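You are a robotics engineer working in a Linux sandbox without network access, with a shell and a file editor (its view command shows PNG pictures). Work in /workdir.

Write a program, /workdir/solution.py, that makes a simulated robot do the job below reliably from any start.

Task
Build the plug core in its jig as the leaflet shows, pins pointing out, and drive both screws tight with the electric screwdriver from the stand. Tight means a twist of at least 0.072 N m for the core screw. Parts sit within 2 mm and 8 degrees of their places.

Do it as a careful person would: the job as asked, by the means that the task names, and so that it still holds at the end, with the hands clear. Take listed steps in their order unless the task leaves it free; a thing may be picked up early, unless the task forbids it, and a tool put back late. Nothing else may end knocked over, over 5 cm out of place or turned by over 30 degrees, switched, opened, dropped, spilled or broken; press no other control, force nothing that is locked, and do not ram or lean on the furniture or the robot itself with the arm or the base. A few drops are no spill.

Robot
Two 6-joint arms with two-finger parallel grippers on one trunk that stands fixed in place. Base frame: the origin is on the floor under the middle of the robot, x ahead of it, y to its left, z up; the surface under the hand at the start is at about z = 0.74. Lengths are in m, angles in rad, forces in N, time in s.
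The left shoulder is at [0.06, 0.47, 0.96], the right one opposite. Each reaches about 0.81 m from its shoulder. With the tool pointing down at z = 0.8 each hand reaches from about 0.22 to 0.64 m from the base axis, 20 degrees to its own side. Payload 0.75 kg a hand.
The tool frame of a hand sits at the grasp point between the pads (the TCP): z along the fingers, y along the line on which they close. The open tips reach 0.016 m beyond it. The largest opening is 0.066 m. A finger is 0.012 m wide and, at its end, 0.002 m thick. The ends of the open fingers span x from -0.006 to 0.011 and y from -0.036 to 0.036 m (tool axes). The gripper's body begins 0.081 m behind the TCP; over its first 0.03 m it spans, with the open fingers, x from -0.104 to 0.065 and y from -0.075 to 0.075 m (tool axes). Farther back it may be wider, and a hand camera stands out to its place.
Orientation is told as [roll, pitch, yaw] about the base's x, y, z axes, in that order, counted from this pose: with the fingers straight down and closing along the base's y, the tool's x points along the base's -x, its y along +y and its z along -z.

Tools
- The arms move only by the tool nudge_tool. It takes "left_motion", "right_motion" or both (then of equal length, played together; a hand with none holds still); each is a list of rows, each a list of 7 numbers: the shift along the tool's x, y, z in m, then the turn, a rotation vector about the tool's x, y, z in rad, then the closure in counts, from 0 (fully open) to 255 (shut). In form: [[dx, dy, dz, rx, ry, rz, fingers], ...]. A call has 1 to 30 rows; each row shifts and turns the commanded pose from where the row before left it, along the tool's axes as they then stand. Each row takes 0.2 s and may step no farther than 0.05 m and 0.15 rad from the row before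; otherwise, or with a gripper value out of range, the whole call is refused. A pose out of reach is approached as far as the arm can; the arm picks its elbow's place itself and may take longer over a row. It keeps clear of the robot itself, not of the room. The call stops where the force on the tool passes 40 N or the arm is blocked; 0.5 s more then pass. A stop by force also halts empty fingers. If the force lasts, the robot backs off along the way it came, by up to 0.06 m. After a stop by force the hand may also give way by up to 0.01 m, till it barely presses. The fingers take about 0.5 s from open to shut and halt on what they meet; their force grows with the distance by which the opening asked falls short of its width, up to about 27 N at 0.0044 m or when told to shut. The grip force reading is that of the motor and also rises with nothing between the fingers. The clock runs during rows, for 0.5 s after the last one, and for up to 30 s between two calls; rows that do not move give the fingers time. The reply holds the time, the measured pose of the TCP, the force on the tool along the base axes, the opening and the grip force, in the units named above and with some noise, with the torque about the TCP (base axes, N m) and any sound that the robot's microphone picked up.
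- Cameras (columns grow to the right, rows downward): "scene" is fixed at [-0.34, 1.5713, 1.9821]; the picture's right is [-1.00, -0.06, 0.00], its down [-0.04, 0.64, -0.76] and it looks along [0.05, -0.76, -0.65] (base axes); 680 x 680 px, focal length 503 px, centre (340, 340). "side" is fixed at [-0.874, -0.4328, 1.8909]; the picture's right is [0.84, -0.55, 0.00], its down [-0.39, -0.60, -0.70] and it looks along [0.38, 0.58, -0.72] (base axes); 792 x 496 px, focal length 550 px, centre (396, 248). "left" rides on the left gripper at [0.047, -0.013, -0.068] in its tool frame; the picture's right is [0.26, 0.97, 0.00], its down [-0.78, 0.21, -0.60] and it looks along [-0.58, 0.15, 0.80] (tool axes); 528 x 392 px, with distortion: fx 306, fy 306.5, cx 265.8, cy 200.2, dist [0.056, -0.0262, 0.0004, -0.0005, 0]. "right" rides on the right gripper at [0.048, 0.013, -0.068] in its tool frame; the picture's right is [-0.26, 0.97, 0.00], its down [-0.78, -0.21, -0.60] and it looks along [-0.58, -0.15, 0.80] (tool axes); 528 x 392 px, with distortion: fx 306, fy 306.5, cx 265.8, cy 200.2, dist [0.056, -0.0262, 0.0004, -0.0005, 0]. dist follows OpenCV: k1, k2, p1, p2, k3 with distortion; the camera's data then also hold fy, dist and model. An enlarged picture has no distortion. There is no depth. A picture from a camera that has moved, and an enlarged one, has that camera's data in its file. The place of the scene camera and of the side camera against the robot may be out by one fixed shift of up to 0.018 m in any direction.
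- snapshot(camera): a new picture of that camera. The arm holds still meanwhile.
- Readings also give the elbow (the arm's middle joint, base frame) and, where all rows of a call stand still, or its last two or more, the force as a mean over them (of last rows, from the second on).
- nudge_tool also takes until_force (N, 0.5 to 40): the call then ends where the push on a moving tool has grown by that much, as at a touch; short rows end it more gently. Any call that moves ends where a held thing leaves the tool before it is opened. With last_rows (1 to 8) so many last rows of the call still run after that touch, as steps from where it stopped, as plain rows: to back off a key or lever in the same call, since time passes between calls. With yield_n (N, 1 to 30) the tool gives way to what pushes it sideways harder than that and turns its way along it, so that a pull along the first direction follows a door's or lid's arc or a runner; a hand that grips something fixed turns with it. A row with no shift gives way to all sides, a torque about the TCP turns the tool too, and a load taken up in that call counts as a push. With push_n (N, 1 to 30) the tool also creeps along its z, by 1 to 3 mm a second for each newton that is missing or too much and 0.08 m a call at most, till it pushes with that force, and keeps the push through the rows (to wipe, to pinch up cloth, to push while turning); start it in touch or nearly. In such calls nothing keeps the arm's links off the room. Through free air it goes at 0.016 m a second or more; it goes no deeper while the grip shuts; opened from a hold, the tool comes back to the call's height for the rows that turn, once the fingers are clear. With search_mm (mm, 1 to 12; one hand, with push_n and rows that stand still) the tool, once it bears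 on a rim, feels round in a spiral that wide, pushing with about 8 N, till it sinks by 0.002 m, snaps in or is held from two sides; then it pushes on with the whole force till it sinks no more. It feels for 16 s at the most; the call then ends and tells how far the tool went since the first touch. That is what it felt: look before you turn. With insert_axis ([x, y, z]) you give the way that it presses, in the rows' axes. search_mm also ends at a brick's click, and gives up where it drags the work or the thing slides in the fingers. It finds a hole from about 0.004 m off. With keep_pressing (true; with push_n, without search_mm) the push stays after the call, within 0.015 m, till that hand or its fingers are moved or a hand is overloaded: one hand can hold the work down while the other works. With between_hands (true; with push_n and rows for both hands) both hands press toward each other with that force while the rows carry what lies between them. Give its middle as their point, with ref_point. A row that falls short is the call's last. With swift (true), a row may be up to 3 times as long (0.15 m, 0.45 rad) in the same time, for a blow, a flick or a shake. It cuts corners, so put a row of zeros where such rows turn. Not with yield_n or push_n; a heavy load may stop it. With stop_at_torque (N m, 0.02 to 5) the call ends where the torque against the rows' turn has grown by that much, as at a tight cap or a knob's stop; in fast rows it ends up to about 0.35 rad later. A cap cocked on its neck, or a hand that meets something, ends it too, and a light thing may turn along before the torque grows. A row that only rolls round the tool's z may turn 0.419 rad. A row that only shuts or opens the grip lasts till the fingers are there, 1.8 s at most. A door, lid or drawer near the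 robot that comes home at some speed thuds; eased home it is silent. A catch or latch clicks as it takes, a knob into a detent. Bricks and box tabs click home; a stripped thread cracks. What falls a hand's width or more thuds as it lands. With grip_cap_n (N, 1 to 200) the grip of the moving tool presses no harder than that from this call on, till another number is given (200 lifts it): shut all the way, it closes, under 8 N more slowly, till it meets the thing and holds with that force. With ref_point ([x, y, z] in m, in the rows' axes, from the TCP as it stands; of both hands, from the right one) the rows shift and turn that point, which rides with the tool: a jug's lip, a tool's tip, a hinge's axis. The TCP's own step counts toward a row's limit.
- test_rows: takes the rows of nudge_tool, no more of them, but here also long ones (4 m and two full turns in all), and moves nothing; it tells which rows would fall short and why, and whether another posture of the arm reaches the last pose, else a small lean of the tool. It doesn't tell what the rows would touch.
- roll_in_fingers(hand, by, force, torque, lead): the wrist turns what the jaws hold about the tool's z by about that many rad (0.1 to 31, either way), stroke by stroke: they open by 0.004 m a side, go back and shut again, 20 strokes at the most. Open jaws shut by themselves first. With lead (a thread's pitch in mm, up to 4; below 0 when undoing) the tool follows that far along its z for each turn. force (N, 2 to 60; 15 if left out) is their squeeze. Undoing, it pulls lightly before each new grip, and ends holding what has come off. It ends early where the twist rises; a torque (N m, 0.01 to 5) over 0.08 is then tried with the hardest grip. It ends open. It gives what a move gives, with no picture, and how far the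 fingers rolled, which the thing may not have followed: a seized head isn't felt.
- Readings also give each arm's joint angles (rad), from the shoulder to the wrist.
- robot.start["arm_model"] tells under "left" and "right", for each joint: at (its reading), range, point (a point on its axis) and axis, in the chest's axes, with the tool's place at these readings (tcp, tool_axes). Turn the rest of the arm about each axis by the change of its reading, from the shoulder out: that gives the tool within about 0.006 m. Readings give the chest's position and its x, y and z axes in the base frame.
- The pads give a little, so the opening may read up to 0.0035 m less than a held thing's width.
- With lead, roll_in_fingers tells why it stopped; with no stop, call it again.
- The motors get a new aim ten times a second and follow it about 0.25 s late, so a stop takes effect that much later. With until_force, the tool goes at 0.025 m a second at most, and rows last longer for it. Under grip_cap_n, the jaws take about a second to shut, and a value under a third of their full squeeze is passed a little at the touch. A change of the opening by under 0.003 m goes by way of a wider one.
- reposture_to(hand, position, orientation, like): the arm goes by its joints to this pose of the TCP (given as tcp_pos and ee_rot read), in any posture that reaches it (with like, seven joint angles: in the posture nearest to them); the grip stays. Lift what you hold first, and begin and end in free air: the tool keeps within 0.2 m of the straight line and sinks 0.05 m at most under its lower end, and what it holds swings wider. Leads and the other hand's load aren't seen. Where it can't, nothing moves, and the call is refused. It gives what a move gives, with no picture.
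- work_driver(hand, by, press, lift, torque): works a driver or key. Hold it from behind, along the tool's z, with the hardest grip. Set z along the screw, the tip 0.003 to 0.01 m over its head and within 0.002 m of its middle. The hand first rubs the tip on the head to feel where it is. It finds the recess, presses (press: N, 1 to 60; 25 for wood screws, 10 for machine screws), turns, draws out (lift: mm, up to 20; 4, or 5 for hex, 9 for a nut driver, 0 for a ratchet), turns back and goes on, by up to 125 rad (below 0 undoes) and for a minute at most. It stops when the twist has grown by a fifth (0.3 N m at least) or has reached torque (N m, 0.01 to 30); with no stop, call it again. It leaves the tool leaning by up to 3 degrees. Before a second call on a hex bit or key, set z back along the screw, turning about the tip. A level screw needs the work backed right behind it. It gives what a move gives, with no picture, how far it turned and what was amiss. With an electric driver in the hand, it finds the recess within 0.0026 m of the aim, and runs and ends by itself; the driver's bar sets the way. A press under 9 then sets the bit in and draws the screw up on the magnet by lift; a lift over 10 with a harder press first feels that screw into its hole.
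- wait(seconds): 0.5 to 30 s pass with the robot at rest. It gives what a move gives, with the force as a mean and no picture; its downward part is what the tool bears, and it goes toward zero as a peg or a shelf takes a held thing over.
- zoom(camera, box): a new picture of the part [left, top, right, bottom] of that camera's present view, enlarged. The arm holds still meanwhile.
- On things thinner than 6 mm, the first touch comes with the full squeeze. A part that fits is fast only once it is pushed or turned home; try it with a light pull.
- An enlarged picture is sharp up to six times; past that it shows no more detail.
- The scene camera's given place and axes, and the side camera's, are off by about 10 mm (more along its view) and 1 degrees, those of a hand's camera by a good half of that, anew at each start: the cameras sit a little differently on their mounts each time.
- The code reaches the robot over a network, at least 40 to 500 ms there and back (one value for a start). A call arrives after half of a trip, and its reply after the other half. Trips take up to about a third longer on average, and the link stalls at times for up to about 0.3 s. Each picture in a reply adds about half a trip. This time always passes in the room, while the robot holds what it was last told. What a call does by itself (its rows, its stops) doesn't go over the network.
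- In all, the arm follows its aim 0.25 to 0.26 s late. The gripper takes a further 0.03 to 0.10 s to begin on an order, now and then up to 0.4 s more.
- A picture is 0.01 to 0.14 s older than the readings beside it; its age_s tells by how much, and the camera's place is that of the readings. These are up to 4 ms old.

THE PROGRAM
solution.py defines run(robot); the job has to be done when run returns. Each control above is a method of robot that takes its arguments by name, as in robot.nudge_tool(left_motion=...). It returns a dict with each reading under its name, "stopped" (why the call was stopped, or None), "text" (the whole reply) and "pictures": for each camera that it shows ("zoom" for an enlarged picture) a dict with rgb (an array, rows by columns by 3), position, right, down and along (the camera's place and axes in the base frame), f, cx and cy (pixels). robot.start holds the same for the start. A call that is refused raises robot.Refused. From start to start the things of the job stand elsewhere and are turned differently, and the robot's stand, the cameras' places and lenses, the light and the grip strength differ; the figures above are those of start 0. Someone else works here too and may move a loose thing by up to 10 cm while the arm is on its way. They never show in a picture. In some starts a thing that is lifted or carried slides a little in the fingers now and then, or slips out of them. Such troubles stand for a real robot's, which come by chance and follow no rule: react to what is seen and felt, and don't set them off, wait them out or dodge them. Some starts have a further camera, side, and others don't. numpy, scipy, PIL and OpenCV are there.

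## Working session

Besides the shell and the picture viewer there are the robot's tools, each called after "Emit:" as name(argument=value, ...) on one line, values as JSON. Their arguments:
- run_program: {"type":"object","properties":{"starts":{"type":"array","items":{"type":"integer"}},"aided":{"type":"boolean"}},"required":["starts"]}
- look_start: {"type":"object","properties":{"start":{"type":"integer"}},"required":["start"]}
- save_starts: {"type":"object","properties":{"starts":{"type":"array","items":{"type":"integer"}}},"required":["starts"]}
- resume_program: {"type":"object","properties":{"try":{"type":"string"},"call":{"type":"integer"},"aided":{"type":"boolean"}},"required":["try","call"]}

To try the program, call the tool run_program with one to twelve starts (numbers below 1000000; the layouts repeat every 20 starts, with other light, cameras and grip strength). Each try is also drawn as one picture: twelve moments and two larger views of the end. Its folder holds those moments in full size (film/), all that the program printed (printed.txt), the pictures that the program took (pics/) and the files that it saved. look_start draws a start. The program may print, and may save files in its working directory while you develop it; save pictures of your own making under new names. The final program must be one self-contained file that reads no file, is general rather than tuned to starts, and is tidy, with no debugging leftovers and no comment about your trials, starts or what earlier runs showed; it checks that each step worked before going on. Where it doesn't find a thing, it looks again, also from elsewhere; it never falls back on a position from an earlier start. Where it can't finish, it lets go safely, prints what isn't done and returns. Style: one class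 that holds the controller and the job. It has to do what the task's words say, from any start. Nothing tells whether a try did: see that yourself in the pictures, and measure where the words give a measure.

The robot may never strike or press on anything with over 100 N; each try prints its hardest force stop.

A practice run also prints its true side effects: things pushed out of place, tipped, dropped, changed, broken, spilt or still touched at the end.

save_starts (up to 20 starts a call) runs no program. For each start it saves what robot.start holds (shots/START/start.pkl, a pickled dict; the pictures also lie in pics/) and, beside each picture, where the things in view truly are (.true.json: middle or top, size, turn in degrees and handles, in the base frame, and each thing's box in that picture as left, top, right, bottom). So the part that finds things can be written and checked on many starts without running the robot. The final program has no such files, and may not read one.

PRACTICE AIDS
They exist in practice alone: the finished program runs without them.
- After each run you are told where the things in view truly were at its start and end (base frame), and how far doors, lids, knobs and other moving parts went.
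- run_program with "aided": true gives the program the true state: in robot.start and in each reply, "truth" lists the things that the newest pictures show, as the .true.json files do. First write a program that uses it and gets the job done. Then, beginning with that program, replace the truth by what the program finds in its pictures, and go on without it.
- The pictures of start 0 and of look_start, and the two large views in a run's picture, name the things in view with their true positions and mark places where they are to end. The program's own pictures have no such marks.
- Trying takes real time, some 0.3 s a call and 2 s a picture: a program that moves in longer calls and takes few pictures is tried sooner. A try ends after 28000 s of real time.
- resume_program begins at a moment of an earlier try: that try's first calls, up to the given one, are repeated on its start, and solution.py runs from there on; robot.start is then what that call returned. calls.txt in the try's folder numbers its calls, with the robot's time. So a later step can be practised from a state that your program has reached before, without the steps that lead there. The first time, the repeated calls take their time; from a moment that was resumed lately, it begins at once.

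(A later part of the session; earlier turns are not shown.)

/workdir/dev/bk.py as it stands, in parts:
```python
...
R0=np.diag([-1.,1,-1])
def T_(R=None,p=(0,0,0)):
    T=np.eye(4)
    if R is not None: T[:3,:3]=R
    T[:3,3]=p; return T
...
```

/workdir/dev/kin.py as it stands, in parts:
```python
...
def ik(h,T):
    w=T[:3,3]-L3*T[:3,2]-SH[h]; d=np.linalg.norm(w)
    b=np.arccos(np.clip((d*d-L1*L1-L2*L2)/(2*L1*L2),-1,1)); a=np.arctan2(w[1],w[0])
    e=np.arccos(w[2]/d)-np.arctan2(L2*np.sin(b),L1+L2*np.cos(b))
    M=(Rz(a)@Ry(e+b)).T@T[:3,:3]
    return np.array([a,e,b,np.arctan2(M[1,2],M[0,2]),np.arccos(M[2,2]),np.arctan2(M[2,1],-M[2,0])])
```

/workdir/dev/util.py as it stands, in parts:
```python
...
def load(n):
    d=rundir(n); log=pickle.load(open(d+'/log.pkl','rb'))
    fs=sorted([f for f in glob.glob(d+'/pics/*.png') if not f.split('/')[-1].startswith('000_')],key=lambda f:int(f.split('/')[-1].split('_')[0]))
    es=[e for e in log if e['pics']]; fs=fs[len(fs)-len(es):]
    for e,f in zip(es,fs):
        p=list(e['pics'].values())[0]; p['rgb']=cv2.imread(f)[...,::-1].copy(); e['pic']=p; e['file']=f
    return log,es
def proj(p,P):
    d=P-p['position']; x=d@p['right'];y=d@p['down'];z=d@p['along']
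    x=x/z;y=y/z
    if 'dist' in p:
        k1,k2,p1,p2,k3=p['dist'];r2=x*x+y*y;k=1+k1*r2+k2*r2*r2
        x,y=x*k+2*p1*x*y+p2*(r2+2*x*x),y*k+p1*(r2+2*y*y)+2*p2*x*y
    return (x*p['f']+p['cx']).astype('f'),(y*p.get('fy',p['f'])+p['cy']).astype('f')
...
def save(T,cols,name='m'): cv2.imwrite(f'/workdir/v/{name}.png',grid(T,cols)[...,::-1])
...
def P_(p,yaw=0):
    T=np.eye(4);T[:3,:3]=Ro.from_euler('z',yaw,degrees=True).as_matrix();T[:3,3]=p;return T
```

Emit:
run_program(starts=[7])

```text
start 7: the program ran to its end; ended at 294 s after 301 calls; force stops 0; side effects: none; picture: runs/004_start7/film.png
truly, at the start (base frame, m): core shell middle [0.373, 0.324, 0.75], turned -95.0 degrees; core cover middle [0.389, 0.23, 0.752], turned 53.0 degrees; prong carrier middle [0.264, -0.168, 0.752], turned -97.0 degrees; electric cross screwdriver middle [0.439, -0.18, 0.899], turned -90.0 degrees; way bar (green end pushed in: it drives in; red: o middle [0.434, -0.18, 0.848], slid to 0.005 (shut -0.005, open 0.005); electric cross screwdriver shaft middle [0.44, -0.18, 0.795], turned to 0.0 degrees (shut 0.0, open 360.0); core parts holder middle [0.284, -0.184, 0.745], turned -97.0 degrees; core leaflet middle [0.615, 0.152, 0.873], turned -77.0 degrees; shell tray middle [0.369, 0.277, 0.747], turned -95.0 degrees
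truly, at the end (base frame, m): core shell middle [0.373, 0.324, 0.75], turned -95.0 degrees; core cover middle [0.389, 0.23, 0.752], turned 53.0 degrees; contact fork middle [0.313, -0.135, 0.752], turned -97.0 degrees; contact fork middle [0.306, -0.187, 0.752], turned -97.0 degrees; divider middle [0.299, -0.241, 0.752], turned -97.0 degrees; prong carrier middle [0.264, -0.168, 0.752], turned -97.0 degrees; electric cross screwdriver middle [0.439, -0.18, 0.899], turned -90.0 degrees; core leaflet middle [0.615, 0.152, 0.873], turned -77.0 degrees; core parts holder middle [0.284, -0.184, 0.745], turned -97.0 degrees; shell tray middle [0.369, 0.277, 0.747], turned -95.0 degrees
truly, parts that move: way bar (green end pushed in: it drives in; red: o slides from -5 (shut) to 5 (open) mm: 5 at the start, 5 to 5 on the way, 5 at the end; electric cross screwdriver shaft turns from 0 (shut) to 360 (open) degrees: 0 at the start, 0 to 0 on the way, 0 at the end
17  t 28.4 pos [0.3803 0.017  0.8283] err [-2.7 -2.3  2.8] [-0.1  -0.26 -0.67] F [-1.2, 0.7, 0.5] w 0.0659 0.0 q [0.853, 0.654, 0.0, 1.45, 0.426, 0.745, 2.138]
time_s: 294.0
left_tcp_pos: [0.3882, 0.0113, 0.864]
left_ee_rot: [0.002, 0.436, 1.564]
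left_contact_force: [-0.5, -0.2, 0.3]
left_mean force: [-0.04, 0.19, 0.07]
left_ft_torque: [0.01, 0.0, -0.03]
left_width: 0.0659
left_finger_force: 0.0
left_joint angles: [0.85, 0.628, 0.0, 1.363, 0.386, 0.853, 2.199]
left_elbow: [0.2065, 0.302, 1.1689]
right_tcp_pos: [0.2498, -0.3501, 0.9998]
right_ee_rot: [0.0, -0.005, 0.002]
right_contact_force: [0.3, 0.4, 1.0]
right_mean force: [0.03, 0.0, 0.07]
right_ft_torque: [-0.03, -0.01, 0.0]
right_width: 0.0657
right_finger_force: 0.1
right_joint angles: [0.565, -
every row is in reach
```

```bash
cd /workdir/dev; cat >> util.py <<'EOF'
def plot(series,W=800,H=250,title='',xs=None,lim=None):
    im=np.full((H,W,3),255,'u1'); cols=[(0,0,0),(255,0,0),(0,150,0),(0,0,255),(200,0,200),(0,170,170),(220,140,0),(130,130,130)]
    al=np.concatenate([np.ravel(s) for s in series]); lo,hi=lim or (np.nanmin(al),np.nanmax(al)); hi+=1e-9
    fy=lambda v:(H-8-(np.asarray(v)-lo)/(hi-lo)*(H-26))
    if lo<0<hi: cv2.line(im,(0,int(fy(0))),(W,int(fy(0))),(200,200,200))
    for k,s in enumerate(series):
        x=np.linspace(5,W-5,len(s)) if xs is None else 5+(np.asarray(xs)-np.min(xs))/np.ptp(xs)*(W-10)
        pts=np.c_[x,fy(s)].astype('i4')
        if xs is None: cv2.polylines(im,[pts],False,cols[k%8],1,cv2.LINE_AA)
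        for p in pts: cv2.circle(im,tuple(map(int,p)),1 if xs is None else 2,cols[k%8],-1)
    cv2.putText(im,f'{title} [{lo:.3g},{hi:.3g}]',(4,13),0,0.45,(0,0,0)); cv2.rectangle(im,(0,0),(W-1,H-1),(0,0,0)); return im
EOF
python3 -c "
from util import *; from bk import *
log,es=load(4)
save([e['pic']['rgb'][::-1,::-1] for e in es[1:7]],3,'m1'); print(es[0]['text'],{k:v for k,v in es[0]['pic'].items() if k in ('f','cx','cy','dist')},es[0]['pic']['rgb'].shape)
h='left'
L=[e for e in log if e['tag'] in ('rand','zero','wait') or e['tag'][:1]=='j' and e['tag']!='jig']
C=np.array([ik(h,e['cmd'][h]) for e in L]); U=np.array([ik(h,T_(Ro.from_euler('xyz',e[h+'_ee_rot']).as_matrix()@R0,e[h+'_tcp_pos'])) for e in L])
m=np.r_[np.tile(C[:16].mean(0),(16,1)),np.tile(C[-1],(len(C)-16,1))]
save([plot([(C-m)[:,j]*1e3,(U-m)[:,j]*1e3],1500,190,str(j)) for j in range(6)],1)
"
```

```text
1.02 times; it has an f, cx and cy of its own {'f': 312.6, 'cx': 265.4, 'cy': 200.6} (393, 528, 3)
```

View /workdir/v/m1.png

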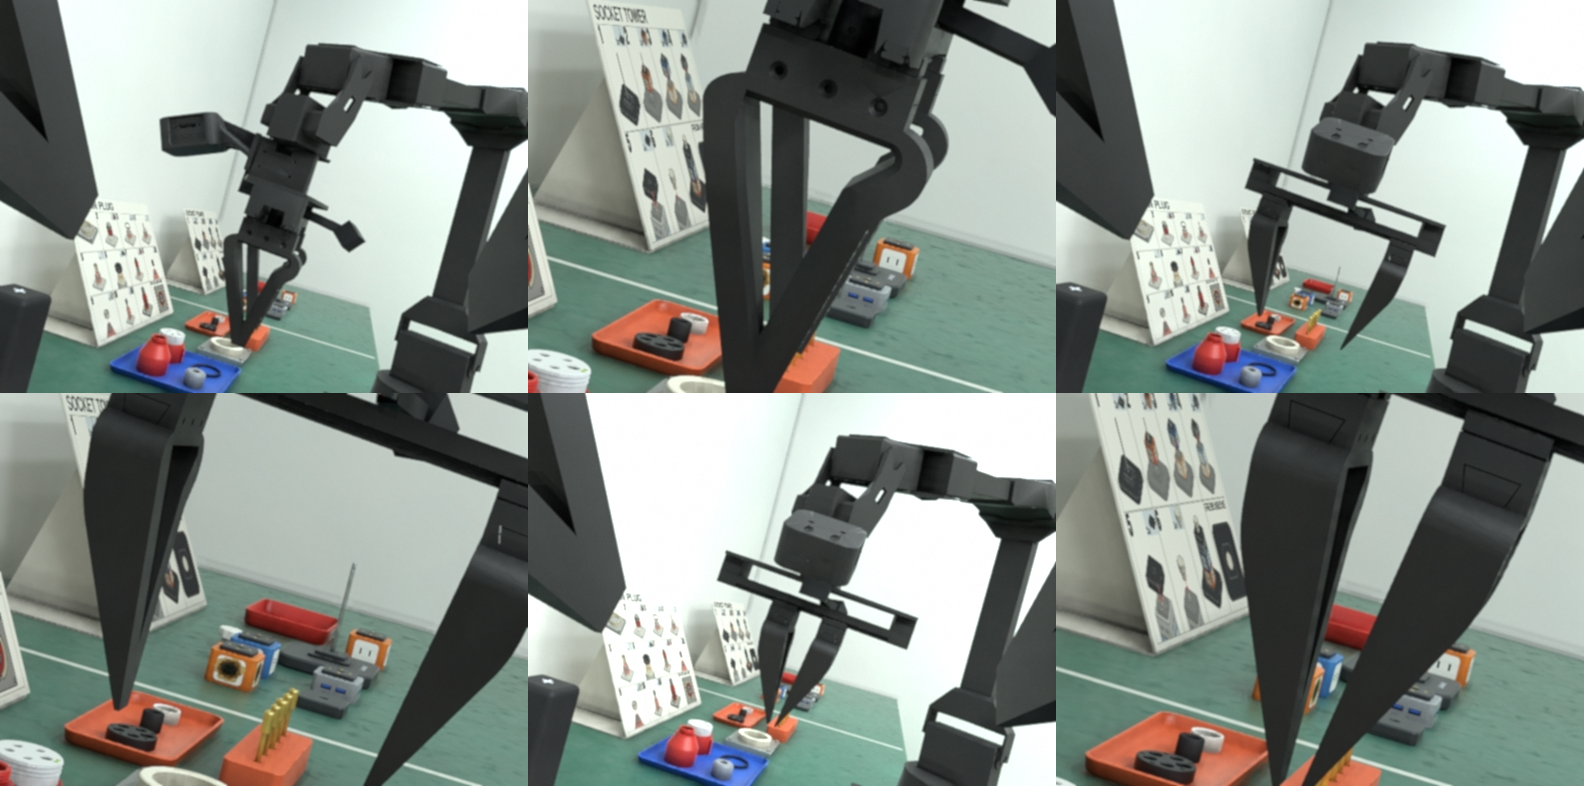

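View /workdir/v/m.png

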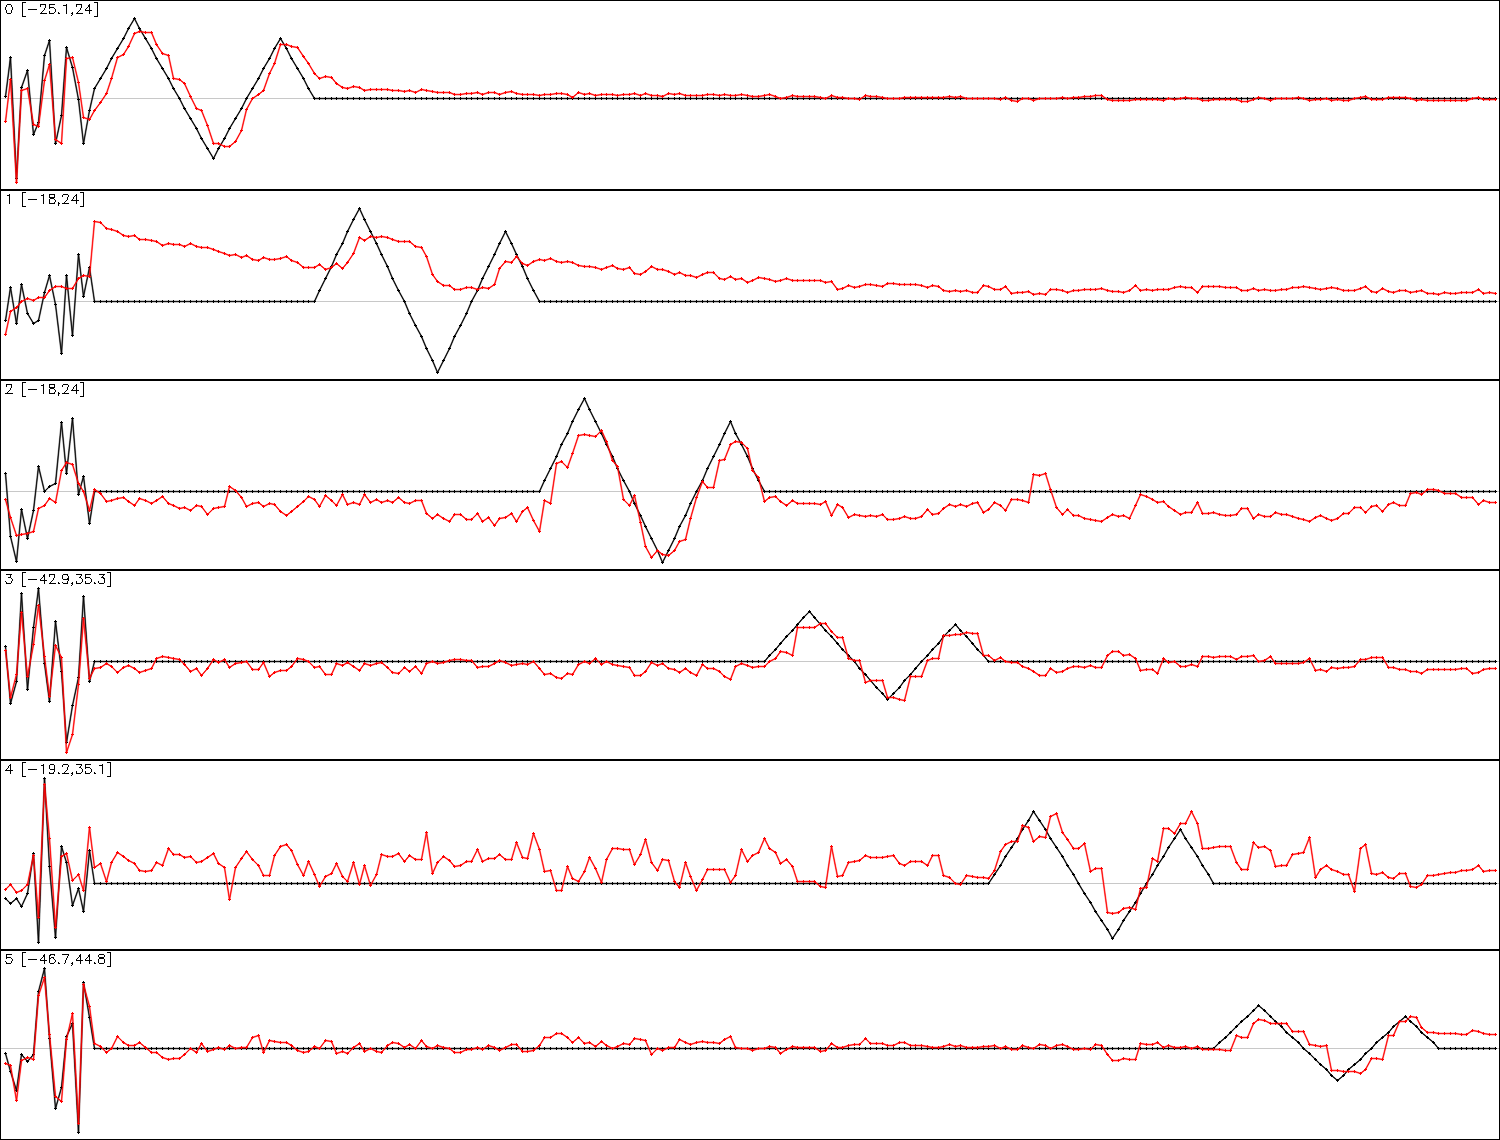

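```bash
cd /workdir/dev; python3 -c "
from util import *; from bk import *
log,es=load(4)
h='left'
L=[e for e in log if e['tag'] in ('zero','wait') or e['tag'][:1]=='j' and e['tag']!='jig']
P=np.array([e[h+'_tcp_pos'] for e in L]);C=np.array([e['cmd'][h][:3,3] for e in L])
W=np.array([Ro.from_matrix(Ro.from_euler('xyz',e[h+'_ee_rot']).as_matrix()@R0@e['cmd'][h][:3,:3].T).as_rotvec() for e in L])
F=np.array([e[h+'_contact_force'] for e in L])
Q=np.array([np.delete(e[h+'_joint angles'],2) for e in L])
save([plot(((P-C)*1e3).T,1500,220,'pos err'),plot(W.T*1e3,1500,200,'rot err'),plot(F.T,1500,150,'F'),plot((Q-Q[-1]).T[[1,2,4]]*1e3,1500,220,'q')],1)
"
```

```text
(no output)
```

View /workdir/v/m.png

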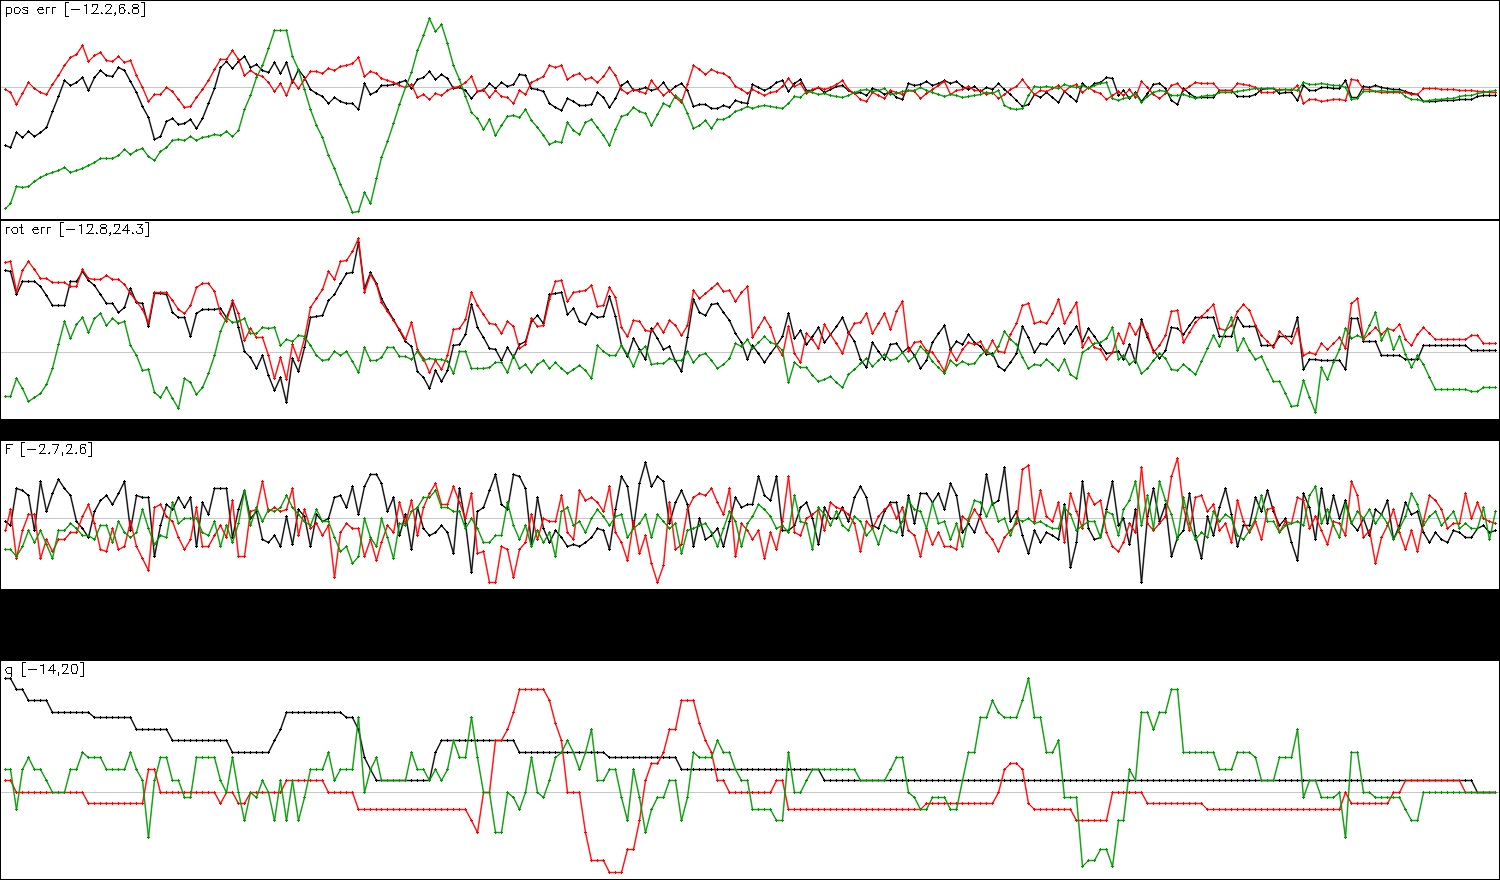

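```bash
mkdir -p /workdir/src; cd /workdir/src; cat > a_geom.py <<'EOF'
"""Builds the plug core in its jig and drives both screws.

The arms are soft and their readings are off by millimetres and degrees, so every fine move is
steered by the hand's own camera: solid models of the parts are fitted to the edges in its picture.
Lengths are in metres, except that shapes are written down in millimetres.
"""
import itertools

import cv2
import numpy as np
from scipy.spatial.transform import Rotation

MM = 0.001
DEG = np.pi / 180
HANDS = ("left", "right")
TABLE = 0.74
UP = np.array([0.0, 0.0, 1.0])
FINGERS_DOWN = np.diag([-1.0, 1.0, -1.0])


# ---------------------------------------------------------------- poses

def frame(rotation=None, position=(0, 0, 0)):
    pose = np.eye(4)
    if rotation is not None:
        pose[:3, :3] = rotation
    pose[:3, 3] = position
    return pose


def inverse(pose):
    return frame(pose[:3, :3].T, -pose[:3, :3].T @ pose[:3, 3])


def about_y(angle):
    c, s = np.cos(angle), np.sin(angle)
    return np.array([[c, 0, s], [0, 1, 0], [-s, 0, c]])


def about_z(angle):
    c, s = np.cos(angle), np.sin(angle)
    return np.array([[c, -s, 0], [s, c, 0], [0, 0, 1]])


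def turn(vector):
    return Rotation.from_rotvec(vector).as_matrix()


def turn_vector(rotation):
    return Rotation.from_matrix(rotation).as_rotvec()


def apply(pose, points):
    return np.asarray(points) @ pose[:3, :3].T + pose[:3, 3]


def shifted(pose, shift):
    return frame(pose[:3, :3], pose[:3, 3] + shift)


def moved(pose, step):
    """The pose after a shift and a turn (six numbers) along its own axes."""
    return pose @ frame(turn(step[3:]), step[:3])


def step_between(start, end):
    """The six numbers by which `moved` leads from start to end."""
    change = inverse(start) @ end
    return np.r_[change[:3, 3], turn_vector(change[:3, :3])]


def yaw_of(pose):
    return np.arctan2(pose[1, 0], pose[0, 0])


def wrapped(angle):
    return (angle + np.pi) % (2 * np.pi) - np.pi


def length(vector):
    return np.linalg.norm(vector, axis=-1)


def unit(vector):
    return vector / np.maximum(length(vector), 1e-12)[..., None]


def spread(x, y, z, roll, pitch, yaw):
    """Six standard deviations of a pose, given in millimetres and degrees."""
    return np.array([x * MM, y * MM, z * MM, roll * DEG, pitch * DEG, yaw * DEG])


# ---------------------------------------------------------------- solids

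def arc(radius, start=0, end=360, centre=(0, 0), count=24):
    angles = np.linspace(start, end, count, endpoint=end - start != 360) * DEG
    return np.c_[np.cos(angles), np.sin(angles)] * radius + centre


def box(x0, x1, y0, y1, radius=0):
    if not radius:
        return np.array([(x1, y1), (x0, y1), (x0, y0), (x1, y0)], float)
    corners = box(x0 + radius, x1 - radius, y0 + radius, y1 - radius)
    return np.vstack([arc(radius, 90 * k, 90 * k + 90, c, 5) for k, c in enumerate(corners)])


def keyhole(radius, nose, half_width):
    angle = np.arcsin(half_width / radius) / DEG
    return np.vstack([arc(radius, angle, 360 - angle, count=36), (nose, -half_width), (nose, half_width)])


def prism(outline, z0, z1, colour, top=None, pockets=(), wall=None, trust=(1, 1, 0.3), pose=None):
    """Faces and edges of an upright solid with an anticlockwise outline.

    `top` is the upper outline where it differs, a pocket is (outline, height of its floor, shade),
    and `trust` weighs the upper, upright and lower edges as evidence in a picture.
    """
    pose = np.eye(4) if pose is None else pose
    colour = np.array(colour, float)
    wall = 0.6 * colour if wall is None else np.array(wall, float)
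    axis = pose[:3, 2]
    faces, edges = [], []

    def ring(points, z):
        return apply(pose, np.c_[points, np.full(len(points), z)] * MM)

    def add_walls(low, high, shade, weights):
        normals = unit(np.cross(np.roll(high, -1, 0) - low, high - np.roll(low, -1, 0)))
        for i in range(len(low)):
            j = (i + 1) % len(low)
            faces.append(([np.array([low[i], low[j], high[j], high[i]])], normals[i], shade))
            edges.append((high[i], high[j], axis, normals[i], weights[0]))
            edges.append((low[i], high[i], normals[i - 1], normals[i], weights[1]))
            edges.append((low[i], low[j], -axis, normals[i], weights[2]))

    foot, lid = ring(outline, z0), [ring(outline if top is None else top, z1)]
    add_walls(foot, lid[0], wall, trust)
    for rim, floor, shade in pockets:
        lid.append(ring(rim[::-1], z1))
        add_walls(ring(rim[::-1], floor), lid[-1], shade * colour, (trust[0], 0, 0))
        faces.append(([ring(rim, floor)], axis, shade * colour))
    faces += [(lid, axis, colour), ([foot], -axis, wall)]
    return faces, [edge for edge in edges if edge[4] > 0]


def solid(*prisms):
    """Several prisms as one model, in arrays."""
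    faces = [face for part in prisms for face in part[0]]
    edges = [edge for part in prisms for edge in part[1]]
    loops, count = [], 0
    for face in faces:
        ends = count + np.cumsum([0] + [len(loop) for loop in face[0]])
        loops.append([slice(a, b) for a, b in zip(ends, ends[1:])])
        count = ends[-1]
    model = {"points": np.vstack([loop for face in faces for loop in face[0]]), "loops": loops,
             "centre": np.array([face[0][0].mean(0) for face in faces]),
             "normal": np.array([face[1] for face in faces]),
             "colour": np.array([face[2] for face in faces])}
    for k, key in enumerate(("start", "end", "one side", "other side", "trust")):
        model[key] = np.array([edge[k] for edge in edges])
    return model


EOF
cat > c_vision.py <<'EOF'
# ---------------------------------------------------------------- pictures

NEAR = 0.01


def project(picture, points):
    """Pixels of points given in the camera's frame."""
    return points[..., :2] / np.maximum(points[..., 2:], 1e-4) * picture["f"] + picture["centre"]


def sight_lines(picture, pixels):
    flat = (np.asarray(pixels, float) - picture["centre"]) / picture["f"]
    return np.concatenate([flat, np.ones_like(flat[..., :1])], -1)


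def as_picture(reply):
    return {"rgb": reply["rgb"].astype(np.float32), "f": reply["f"],
            "centre": np.array([reply["cx"], reply["cy"]]) - 0.5}


def shrunk(picture, factor):
    rgb = cv2.resize(picture["rgb"], None, fx=1 / factor, fy=1 / factor, interpolation=cv2.INTER_AREA)
    return {"rgb": rgb, "f": picture["f"] / factor, "centre": (picture["centre"] + 0.5) / factor - 0.5}


def sample(image, pixels, mode=cv2.INTER_LINEAR):
    grid = np.asarray(pixels, np.float32).reshape(len(pixels), -1, 2)
    values = cv2.remap(image, grid, None, mode, borderMode=cv2.BORDER_REPLICATE)
    return values.reshape(np.shape(pixels)[:-1] + image.shape[2:])


def in_front(loop):
    """The part of a polygon that lies in front of the camera."""
    kept = []
    for a, b in zip(loop, np.roll(loop, -1, 0)):
        if a[2] >= NEAR:
            kept.append(a)
        if (a[2] >= NEAR) != (b[2] >= NEAR):
            kept.append(a + (b - a) * (NEAR - a[2]) / (b[2] - a[2]))
    return np.array(kept).reshape(-1, 3)


def render(picture, bodies, ground):
    """Flat colours, inverse depth and body number at each pixel, for bodies posed in the camera's frame."""
    height, width = picture["rgb"].shape[:2]
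    nearness = np.zeros((height, width), np.float32)
    face_at = np.zeros((height, width), np.int32)
    colours, owners = [ground], [-1]
    across = ((np.arange(width) - picture["centre"][0]) / picture["f"]).astype(np.float32)
    down = ((np.arange(height) - picture["centre"][1]) / picture["f"]).astype(np.float32)
    for number, body in enumerate(bodies):
        model, pose = body["model"], body["pose"]
        points = apply(pose, model["points"])
        pixels = project(picture, points)
        normals = model["normal"] @ pose[:3, :3].T
        offsets = np.sum(normals * apply(pose, model["centre"]), 1)
        cut = points[:, 2].min() < NEAR
        for face in np.flatnonzero(offsets < -1e-6):
            loops = [project(picture, in_front(points[s])) if cut else pixels[s] for s in model["loops"][face]]
            if not len(loops[0]):
                continue
            x0, y0 = np.maximum(loops[0].min(0), 0).astype(int)
            x1, y1 = np.minimum(loops[0].max(0) + 2, (width, height)).astype(int)
            if x0 >= x1 or y0 >= y1:
                continue
            mask = np.zeros((y1 - y0, x1 - x0), np.uint8)
            cv2.fillPoly(mask, [((p - (x0, y0)) * 16).astype(np.int32) for p in loops if len(p)], 1, shift=4)
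            a, b, c = (normals[face] / offsets[face]).tolist()
            depths = np.maximum(points[model["loops"][face][0], 2], NEAR)
            plane = np.clip(a * across[x0:x1] + (b * down[y0:y1, None] + c), 1 / depths.max(), 1 / depths.min())
            nearer = (mask > 0) & (plane > nearness[y0:y1, x0:x1])
            nearness[y0:y1, x0:x1][nearer] = plane[nearer]
            face_at[y0:y1, x0:x1][nearer] = len(colours)
            colours.append(model["colour"][face])
            owners.append(number)
    return np.array(colours, np.float32)[face_at], nearness, np.array(owners, np.float32)[face_at]


def visible_edges(picture, body, drawing, spacing=5.0):
    """Points on the body's edges that should show, with the change of colour expected across each."""
    colours, nearness, _ = drawing
    model, pose = body["model"], body["pose"]
    start, end = apply(pose, model["start"]), apply(pose, model["end"])
    facing = [np.sum(model[side] @ pose[:3, :3].T * (start + end), 1) < 0 for side in ("one side", "other side")]
    sharp = np.sum(model["one side"] * model["other side"], 1) < 0.75
    shown = (facing[0] != facing[1]) | (facing[0] & facing[1] & sharp)
    lengths = np.minimum(length(project(picture, end) - project(picture, start)), 600) * shown
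    ends = np.cumsum(lengths)
    along = np.arange(spacing / 2, ends[-1], spacing)
    edge = np.searchsorted(ends, along)
    share = ((ends[edge] - along) / lengths[edge])[:, None]
    local = model["start"][edge] * share + model["end"][edge] * (1 - share)
    points = apply(pose, local)
    pixels = project(picture, points)
    tangent = unit(project(picture, points + 0.01 * (end - start)[edge]) - pixels)
    normal = tangent[:, ::-1] * (1, -1)
    found = {"local": local, "pixel": pixels, "normal": normal, "trust": model["trust"][edge],
             "change": np.zeros_like(local)}
    if not len(local):
        return found
    sides = pixels[:, None] + normal[:, None] * np.array([-1.6, 1.6])[:, None]
    colour = sample(colours, sides, cv2.INTER_NEAREST)
    change = colour[:, 1] - colour[:, 0]
    nearest = 1 / np.maximum(sample(nearness, sides, cv2.INTER_NEAREST).min(1), 1e-3)
    keep = (length(change) > 0.15 * length(colour.mean(1)) + 6) & (points[:, 2] > NEAR)
    keep &= points[:, 2] < nearest * (1 + 3 / picture["f"]) + 0.5 * MM
    keep &= np.all((pixels > 3) & (pixels < np.array(colours.shape[1::-1]) - 4), 1)
    found["change"] = unit(change)
    return {key: value[keep] for key, value in found.items()}


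def edge_candidates(picture, edges, reach):
    """For each edge point the offsets (pixels along its normal) and strengths of the likeliest edges."""
    offsets = np.arange(-reach - 2, reach + 3)
    normal = edges["normal"][:, None]
    line = edges["pixel"][:, None] + normal * offsets[:, None]
    profile = sum(sample(picture["rgb"], line + k * normal[..., ::-1] * (1, -1)) for k in (-2, -1, 0, 1, 2)) / 5
    slope = profile[:, 2:] - profile[:, :-2]
    rise = np.einsum("nkc,nc->nk", slope, edges["change"])
    before, here, after = rise[:, :-2], rise[:, 1:-1], rise[:, 2:]
    contrast = np.maximum(here, 0) ** 2 / (length(slope[:, 1:-1]) + 1) / (length(profile[:, 2:-2]) + 60)
    strength = np.where((here > before) & (here >= after), contrast ** 2 / (contrast ** 2 + 0.06 ** 2), 0)
    place = offsets[2:-2] + 0.5 * (after - before) / np.maximum(2 * here - before - after, 1e-6)
    best = np.argsort(-strength, 1)[:, :4]
    return np.clip(np.take_along_axis(place, best, 1), -99, 99), np.take_along_axis(strength, best, 1)


def edge_jacobian(picture, points, normal, pose):
    """How far edge points move along their normals (pixels) per step of the pose that carries them."""
    pull = np.c_[normal, -np.sum(normal * points[:, :2], 1) / points[:, 2]] * picture["f"] / points[:, 2:]
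    return np.hstack([pull @ pose[:3, :3], np.cross(points - pose[:3, 3], pull) @ pose[:3, :3]])


def refine(picture, bodies, groups, ground, reaches=(10, 4)):
    """Fits bodies to the picture's edges, moving them in place.

    A group has a `pose` (camera frame), the `spread` by which that may be off and the `step` taken
    so far; it carries all bodies that list it in their `groups`, and all groups that list it too.
    Each fitted body gets `match`, the share of its edges found, and `shown`, their length in pixels.
    """
    names = list(groups)
    stiffness = np.concatenate([groups[name]["spread"] for name in names]) ** -2.0
    fitted = [body for body in bodies if body["groups"]]
    for reach in reaches:
        drawing = render(picture, bodies, ground)
        parts = []
        for number, body in enumerate(fitted):
            edges = body["edges"] = visible_edges(picture, body, drawing)
            body["match"], body["shown"] = 0.0, 5.0 * edges["trust"].sum()
            if len(edges["trust"]):
                points = apply(body["pose"], edges["local"])
                rows = [edge_jacobian(picture, points, edges["normal"], groups[name]["pose"])
                        * (name in body["groups"]) for name in names]
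                parts.append((np.hstack(rows), *edge_candidates(picture, edges, reach), edges["trust"],
                              np.full(len(points), number)))
        if not parts:
            return
        rows, places, strengths, trust, owner = map(np.concatenate, zip(*parts))
        taken = np.concatenate([groups[name]["step"] for name in names])
        step = np.zeros(len(taken))
        for width in np.geomspace(0.6 * reach, max(0.9, 0.15 * reach), 12):
            odds = strengths * np.exp(-0.5 * ((places - (rows @ step)[:, None]) / width) ** 2)
            total = odds.sum(1) + 1e-9
            weight = trust * total / (total + 0.15) / 1.5 ** 2
            normal = rows.T @ (rows * weight[:, None]) + np.diag(stiffness)
            step = np.linalg.solve(normal, rows.T @ (weight * (odds * places).sum(1) / total) - stiffness * taken)
        hit = np.minimum(1, 3 * strengths * np.exp(-0.5 * ((places - (rows @ step)[:, None]) / 1.3) ** 2)).max(1)
        for number in np.unique(owner):
            fitted[number]["match"] = np.average(hit[owner == number], weights=trust[owner == number])
        doubts = np.sqrt(np.diag(np.linalg.inv(normal)))
        for k, name in enumerate(names):
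            groups[name]["doubt"] = doubts[6 * k:6 * k + 6]
            move_group(bodies, groups, name, step[6 * k:6 * k + 6])


def move_group(bodies, groups, name, step):
    group = groups[name]
    change = moved(group["pose"], step) @ inverse(group["pose"])
    group["step"] = group["step"] + step
    for item in [*bodies, *groups.values()]:
        if item is group or name in item.get("groups", ()):
            item["pose"] = change @ item["pose"]


def slopes_of(picture, margin):
    """Colour gradients (rows by columns by 6), evened out for contrast, with a blank margin round them."""
    rgb = cv2.GaussianBlur(picture["rgb"], (0, 0), 0.8)
    slopes = np.concatenate([cv2.Sobel(rgb, -1, 1, 0), cv2.Sobel(rgb, -1, 0, 1)], 2)
    slopes /= (length(slopes) + 0.25 * (length(rgb) + 60))[..., None]
    return np.pad(slopes, ((margin, margin), (margin, margin), (0, 0)))


def best_shift(picture, bodies, groups, name, ground, reach, trials=((0, 0, 0, 0, 0, 0),)):
    """Slides a group over the picture by up to `reach` pixels, after each trial step.

    Returns how well its edges fit at best, and the step that brings it there.
    """
    drawing = render(picture, bodies, ground)
    members = [(body["pose"], visible_edges(picture, body, drawing, 2.0)) for body in bodies if name in body["groups"]]
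    points = np.vstack([apply(pose, edges["local"]) for pose, edges in members])
    if len(points) < 8:
        return 0.0, np.zeros(6)
    few = slice(None, None, 1 + len(points) // 300)
    normal, change, trust = (np.concatenate([edges[key] for _, edges in members])[few]
                             for key in ("normal", "change", "trust"))
    wanted = (normal[:, :, None] * change[:, None, :]).reshape(-1, 6).astype(np.float32)
    slopes = slopes_of(picture, reach)
    pose, size = groups[name]["pose"], 2 * reach + 1
    offsets = np.stack(np.meshgrid(np.arange(size), np.arange(size)), -1) - reach
    best = (-1.0, None)
    for trial in trials:
        tried = moved(pose, np.array(trial, float))
        there = apply(tried @ inverse(pose), points[few])
        pixels = np.clip(np.rint(project(picture, there)).astype(int), 0, np.array(picture["rgb"].shape[1::-1]) - 1)
        votes = sum(weight * np.maximum(slopes[y:y + size, x:x + size] @ want, 0) ** 2
                    for (x, y), want, weight in zip(pixels, wanted, trust.tolist())) / trust.sum()
        votes = votes * (1 - 0.12 * (length(offsets) / reach) ** 2)
        if votes.max() > best[0]:
            middle = there.mean(0)
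            sight = sight_lines(picture, project(picture, middle) + offsets.reshape(-1, 2)[votes.argmax()])
            best = (float(votes.max()), step_between(pose, shifted(tried, sight * middle[2] - middle)))
    return best


EOF
cd ../dev; cat > mod.py <<'EOF'
# parametric models for measuring
from util import *
for f in ('a_geom','c_vision'): exec(open(f'/workdir/src/{f}.py').read())
GREEN=(62,110,88);BLUE=(60,105,220);GREY=(112,118,126);STEEL=(175,180,182);IVORY=(245,242,220);ORANGE=(225,100,55);BLACK=(45,45,46);BRASS=(215,180,90)
def jig(p):
    r=p['r'];cx=p['cx'];g=p['g'];h=p['h'];w=p['w'];c=p['c']
    a=np.arccos(g/r)/DEG; b=np.arcsin(w/r)/DEG
    back=np.vstack([(-g,h),arc(c,90,180,(p['x0']+c,h-c),5),arc(c,180,270,(p['x0']+c,c-h),5),(-g,-h),arc(r,180+a,180-a,count=14)])
    front=np.vstack([(g,-h),arc(c,270,360,(p['x1']-c,c-h),5),arc(c,0,90,(p['x1']-c,h-c),5),(g,h),arc(r,a,b,count=4),(p['n'],w),(p['n'],-w),arc(r,-b,-a,count=4)])
    return solid(prism(box(cx-p['X'],cx+p['X'],-p['Y'],p['Y'],p['R']),-p['t'],0,STEEL,wall=GREEN,trust=(.5,0,0)),*[prism(o,0,p['z'],IVORY,trust=(1,0,0)) for o in (back,front)])
JIG=dict(r=25.7,cx=0,g=14.5,h=31,w=12.7,c=5,x0=-37,x1=47,n=36,X=62,Y=47,R=5,t=8,z=5)
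def shell(p):
    po=[(box(p['f0'],p['f1'],s*p['fy']-p['fw'],s*p['fy']+p['fw']),4,.3) for s in(1,-1)]+[(box(p['d0'],p['d1'],-p['dw'],p['dw']),4,.3),(box(p['c0'],p['c1'],-p['cw'],p['cw']),4,.35),(box(p['p0'],p['p1'],-p['pw'],p['pw']),4,.4)]+[(arc(p['hr'],centre=(p['hx'],s*p['hy']),count=16),4,.3) for s in(1,-1)]
    return solid(prism(keyhole(p['R'],p['n'],p['w']),0,p['zf'],np.array(GREY)*.75,wall=np.array(GREY)*.45),prism(keyhole(p['r'],p['n'],p['w']),p['zf'],12,GREY,pockets=po,wall=np.array(GREY)*.5,trust=(1,1,0)))
SHELL=dict(f0=-5.8,f1=17.8,fy=7,fw=2.8,d0=-8.5,d1=19,dw=2.3,c0=-19.5,c1=-10,cw=6.8,p0=20.5,p1=33,pw=9.3,hr=2.9,hx=0,hy=17,R=25,r=22.5,n=35,w=12,zf=8)
def cover(p):
    po=[(arc(p['hr'],centre=(p['hx'],s*p['hy']),count=16),14.5,.3) for s in(1,-1)]
    return solid(prism(arc(p['R'],30,330,count=36),0,14,GREY,trust=(0,1,.3)),prism(keyhole(p['R'],p['n'],p['w']),14,16,GREY,pockets=po,trust=(1,1,.3)))
COVER=dict(R=25,n=33,w=11.2,hr=3.2,hx=0,hy=17)
def holder(p):
    return solid(prism(box(-p['X'],p['X'],-p['Y'],p['Y'],p['R']),0,10,ORANGE,pockets=[(box(p['c0'],p['c1'],p['y0'],p['y1']),4,.6)],wall=np.array(ORANGE)*.4))
HOLDER=dict(X=82,Y=42,R=8,c0=-68,c1=-58,y0=-29,y1=-15.5)
def finger(p,s):
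    o=lambda x0,x1,y0,y1: box(x0,x1,*sorted((s*y0,s*y1)))
    return solid(prism(o(p['x0b'],p['x1b'],p['yib'],p['yob']),-30,p['zt'],BLACK,top=o(p['x0t'],p['x1t'],p['yit'],p['yot']),wall=BLACK,trust=(1,1,0)),
      prism(o(-14,36,3,17),-55,-30,BLACK,top=o(p['x0b'],p['x1b'],p['yib'],p['yob']),wall=BLACK,trust=(0,0,0)))
FINGER=dict(x0b=-11,x1b=23,yib=1.5,yob=13,x0t=-6,x1t=6,yit=0,yot=2,zt=16)
def camof(p): 
    u,_,v=np.linalg.svd(np.c_[p['right'],p['down'],p['along']]); return frame(u@v,p['position'])
def overlay(pic,bodies,ground=GREEN,s=1,gain=1):
    im=cv2.resize(np.clip(pic['rgb']*gain,0,255).astype('u1'),None,fx=s,fy=s,interpolation=cv2.INTER_CUBIC); dr=render(pic,bodies,ground)
    for k,b in enumerate(bodies):
        if not len(b['model']['trust']): continue
        for q in visible_edges(pic,b,dr,4)['pixel']: cv2.circle(im,tuple((((q+.5)*s-.5)*16).astype(int)),10,[(255,0,255),(255,255,0),(0,255,255),(255,0,0),(0,255,0)][k%5],-1,cv2.LINE_AA,4)
    cv2.putText(im,' '.join('%.2f'%b['match'] for b in bodies if 'match' in b),(4,16),0,.5,(255,255,0)); return im
def fit1(pic,model,pose,ground,coarse=True,others=()):
    b=dict(model=model,pose=pose,groups=['s']); g={'s':dict(pose=pose,spread=spread(10,10,10,5,5,5),step=np.zeros(6))}; B=[b]+list(others)
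    if coarse:
        sc,st=best_shift(shrunk(pic,3),B,g,'s',ground,30,[(0,0,z*MM,0,0,a*DEG) for a in(-4,0,4) for z in (-6,0,6)]); move_group(B,g,'s',st)
        refine(shrunk(pic,2),B,g,ground,(8,5))
    refine(pic,B,g,ground,(6,4,3)); b['doubt']=g['s']['doubt']; return b
def measure(build,P,free,views,ground,iters=4):
    "views: list of dict(pic,pose,others); joint fit of the shape's numbers and the poses"
    P=dict(P)
    for it in range(iters):
        m=build(P); ms=[build({**P,k:P[k]+.05}) for k in free]; A=np.eye(len(free))*1.0; bb=np.zeros(len(free))
        for v in views:
            b=fit1(v['pic'],m,v['pose'],v.get('ground',ground),False,v.get('others',())); v['pose']=b['pose']; v['body']=b
            e=visible_edges(v['pic'],b,render(v['pic'],[b]+list(v.get('others',())),v.get('ground',ground)),3); pl,st=edge_candidates(v['pic'],e,6)
            sg=3 if it<2 else 1.5
            od=st*np.exp(-.5*(pl/sg)**2); k=od.argmax(1); r=pl[np.arange(len(k)),k]; w=od.max(1)*e['trust']
            d=m['end']-m['start']; t=np.einsum('nec,ec->ne',e['local'][:,None]-m['start'],d)/(d*d).sum(1); t=np.clip(t,0,1)
            ei=length(m['start']+t[...,None]*d-e['local'][:,None]).argmin(1); t=t[np.arange(len(ei)),ei][:,None]
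            Jp=edge_jacobian(v['pic'],apply(b['pose'],e['local']),e['normal'],b['pose'])
            Js=np.array([(Jp[:,:3]*(q['start'][ei]*(1-t)+q['end'][ei]*t-e['local'])).sum(1)/.05 for q in ms]).T
            H=np.linalg.inv(Jp.T@(Jp*w[:,None]))@(Jp*w[:,None]).T; Js=Js-Jp@(H@Js); r=r-Jp@(H@r)
            A+=Js.T@(Js*w[:,None]); bb+=Js.T@(w*r)
        x=np.linalg.solve(A,bb)
        for k,dx in zip(free,x): P[k]=round(float(P[k]+dx),2)
    print(P); return P
def fingers_of(e,h,P=None,mount=None):
    tcp=frame(Ro.from_euler('xyz',e[h+'_ee_rot']).as_matrix()@FINGERS_DOWN,e[h+'_tcp_pos']); t=inverse(camof(e['pic']))@tcp if mount is None else inverse(mount)
    return [dict(model=finger(P or FINGER,s),pose=t@frame(None,(0,s*e[h+'_width']/2,0)),groups=[]) for s in (1,-1)]
EOF
cat > m1.py <<'EOF'
from mod import *; import time
log,es=load(3); T=[]
for build,P,idx,W,gr,free,h in ((jig,JIG,range(1,6),P_((0.375,0.036,0.748),-90),GREEN,'r cx g h w c x0 x1 n Y z'.split(),'left'),(cover,COVER,range(6,10),P_((0.387,0.227,0.744),53),BLUE,'n w hr hx hy'.split(),'left'),(shell,SHELL,range(10,14),P_((0.373,0.329,0.744),-95),BLUE,[k for k in SHELL if k!='R'],'left'),(holder,HOLDER,range(19,22),P_((0.284,-0.184,0.74),-97),GREEN,'Y R c0 c1 y0 y1'.split(),'right')):
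    V=[]
    for i in idx:
        pic=as_picture(es[i]['pic']); t=time.time(); o=fingers_of(es[i],h); b=fit1(pic,build(P),inverse(camof(es[i]['pic']))@W,gr,others=o); V.append(dict(pic=pic,pose=b['pose'],others=o,i=i))
    print(time.time()-t)
    measure(build,P,free,V,gr)
    for v in V: w=camof(es[v['i']]['pic'])@v['pose']; print(w[:3,3]*1000,Ro.from_matrix(w[:3,:3]).as_euler('zyx',degrees=True))
    T+=[overlay(v['pic'],[v['body']]+v['others'],gr) for v in V[-3:]]
save(T,3)
EOF
python3 m1.py
```

```text
0.08345246315002441
{'r': 25.58, 'cx': -0.06, 'g': 14.13, 'h': 31.13, 'w': 12.51, 'c': 5.03, 'x0': -36.16, 'x1': 46.26, 'n': 35.63, 'X': 62, 'Y': 45.98, 'R': 5, 't': 8, 'z': 6.02}
[373.687  34.869 755.018] [-91.519  -2.339   0.621]
[369.829  33.789 757.741] [-91.708  -2.497   1.098]
[367.483  31.031 757.219] [-92.902  -1.872   0.724]
[370.585  27.738 759.402] [-92.885  -2.306   0.283]
[376.63   32.557 757.455] [-92.343  -2.936   0.875]
0.07859539985656738
{'R': 25, 'n': 32.85, 'w': 11.13, 'hr': 2.95, 'hx': -0.04, 'hy': 16.4}
[389.963 221.923 750.109] [50.171 -4.101  1.173]
[385.019 221.715 747.682] [50.122 -2.683  1.597]
[387.899 216.76  748.791] [49.384 -2.4    0.617]
[394.22  221.581 748.435] [50.074 -2.031  1.632]
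0.08117008209228516
{'f0': -5.43, 'f1': 17.32, 'fy': 6.78, 'fw': 2.54, 'd0': -7.94, 'd1': 18.85, 'dw': 2.05, 'c0': -18.41, 'c1': -9.69, 'cw': 6.35, 'p0': 20.64, 'p1': 32.41, 'pw': 8.91, 'hr': 2.76, 'hx': -0.03, 'hy': 16.48, 'R': 25, 'r': 22.0, 'n': 34.93, 'w': 12.02, 'zf': 8.5}
[378.215 324.41  749.479] [-98.116  -2.509  -0.042]
[372.033 324.902 747.707] [-98.446  -1.102   1.279]
[375.166 319.528 749.214] [-98.58   -1.172   1.043]
[382.252 324.287 749.068] [-98.115  -1.753   1.658]
0.06822752952575684
{'X': 82, 'Y': 41.84, 'R': 7.82, 'c0': -66.72, 'c1': -57.17, 'y0': -28.74, 'y1': -15.43}
[ 277.87  -186.108  739.258] [-100.126    4.302    0.176]
[ 286.9   -205.208  729.922] [-101.426    3.351   -2.152]
[ 281.345 -198.539  728.142] [-101.562    4.313   -0.995]
```

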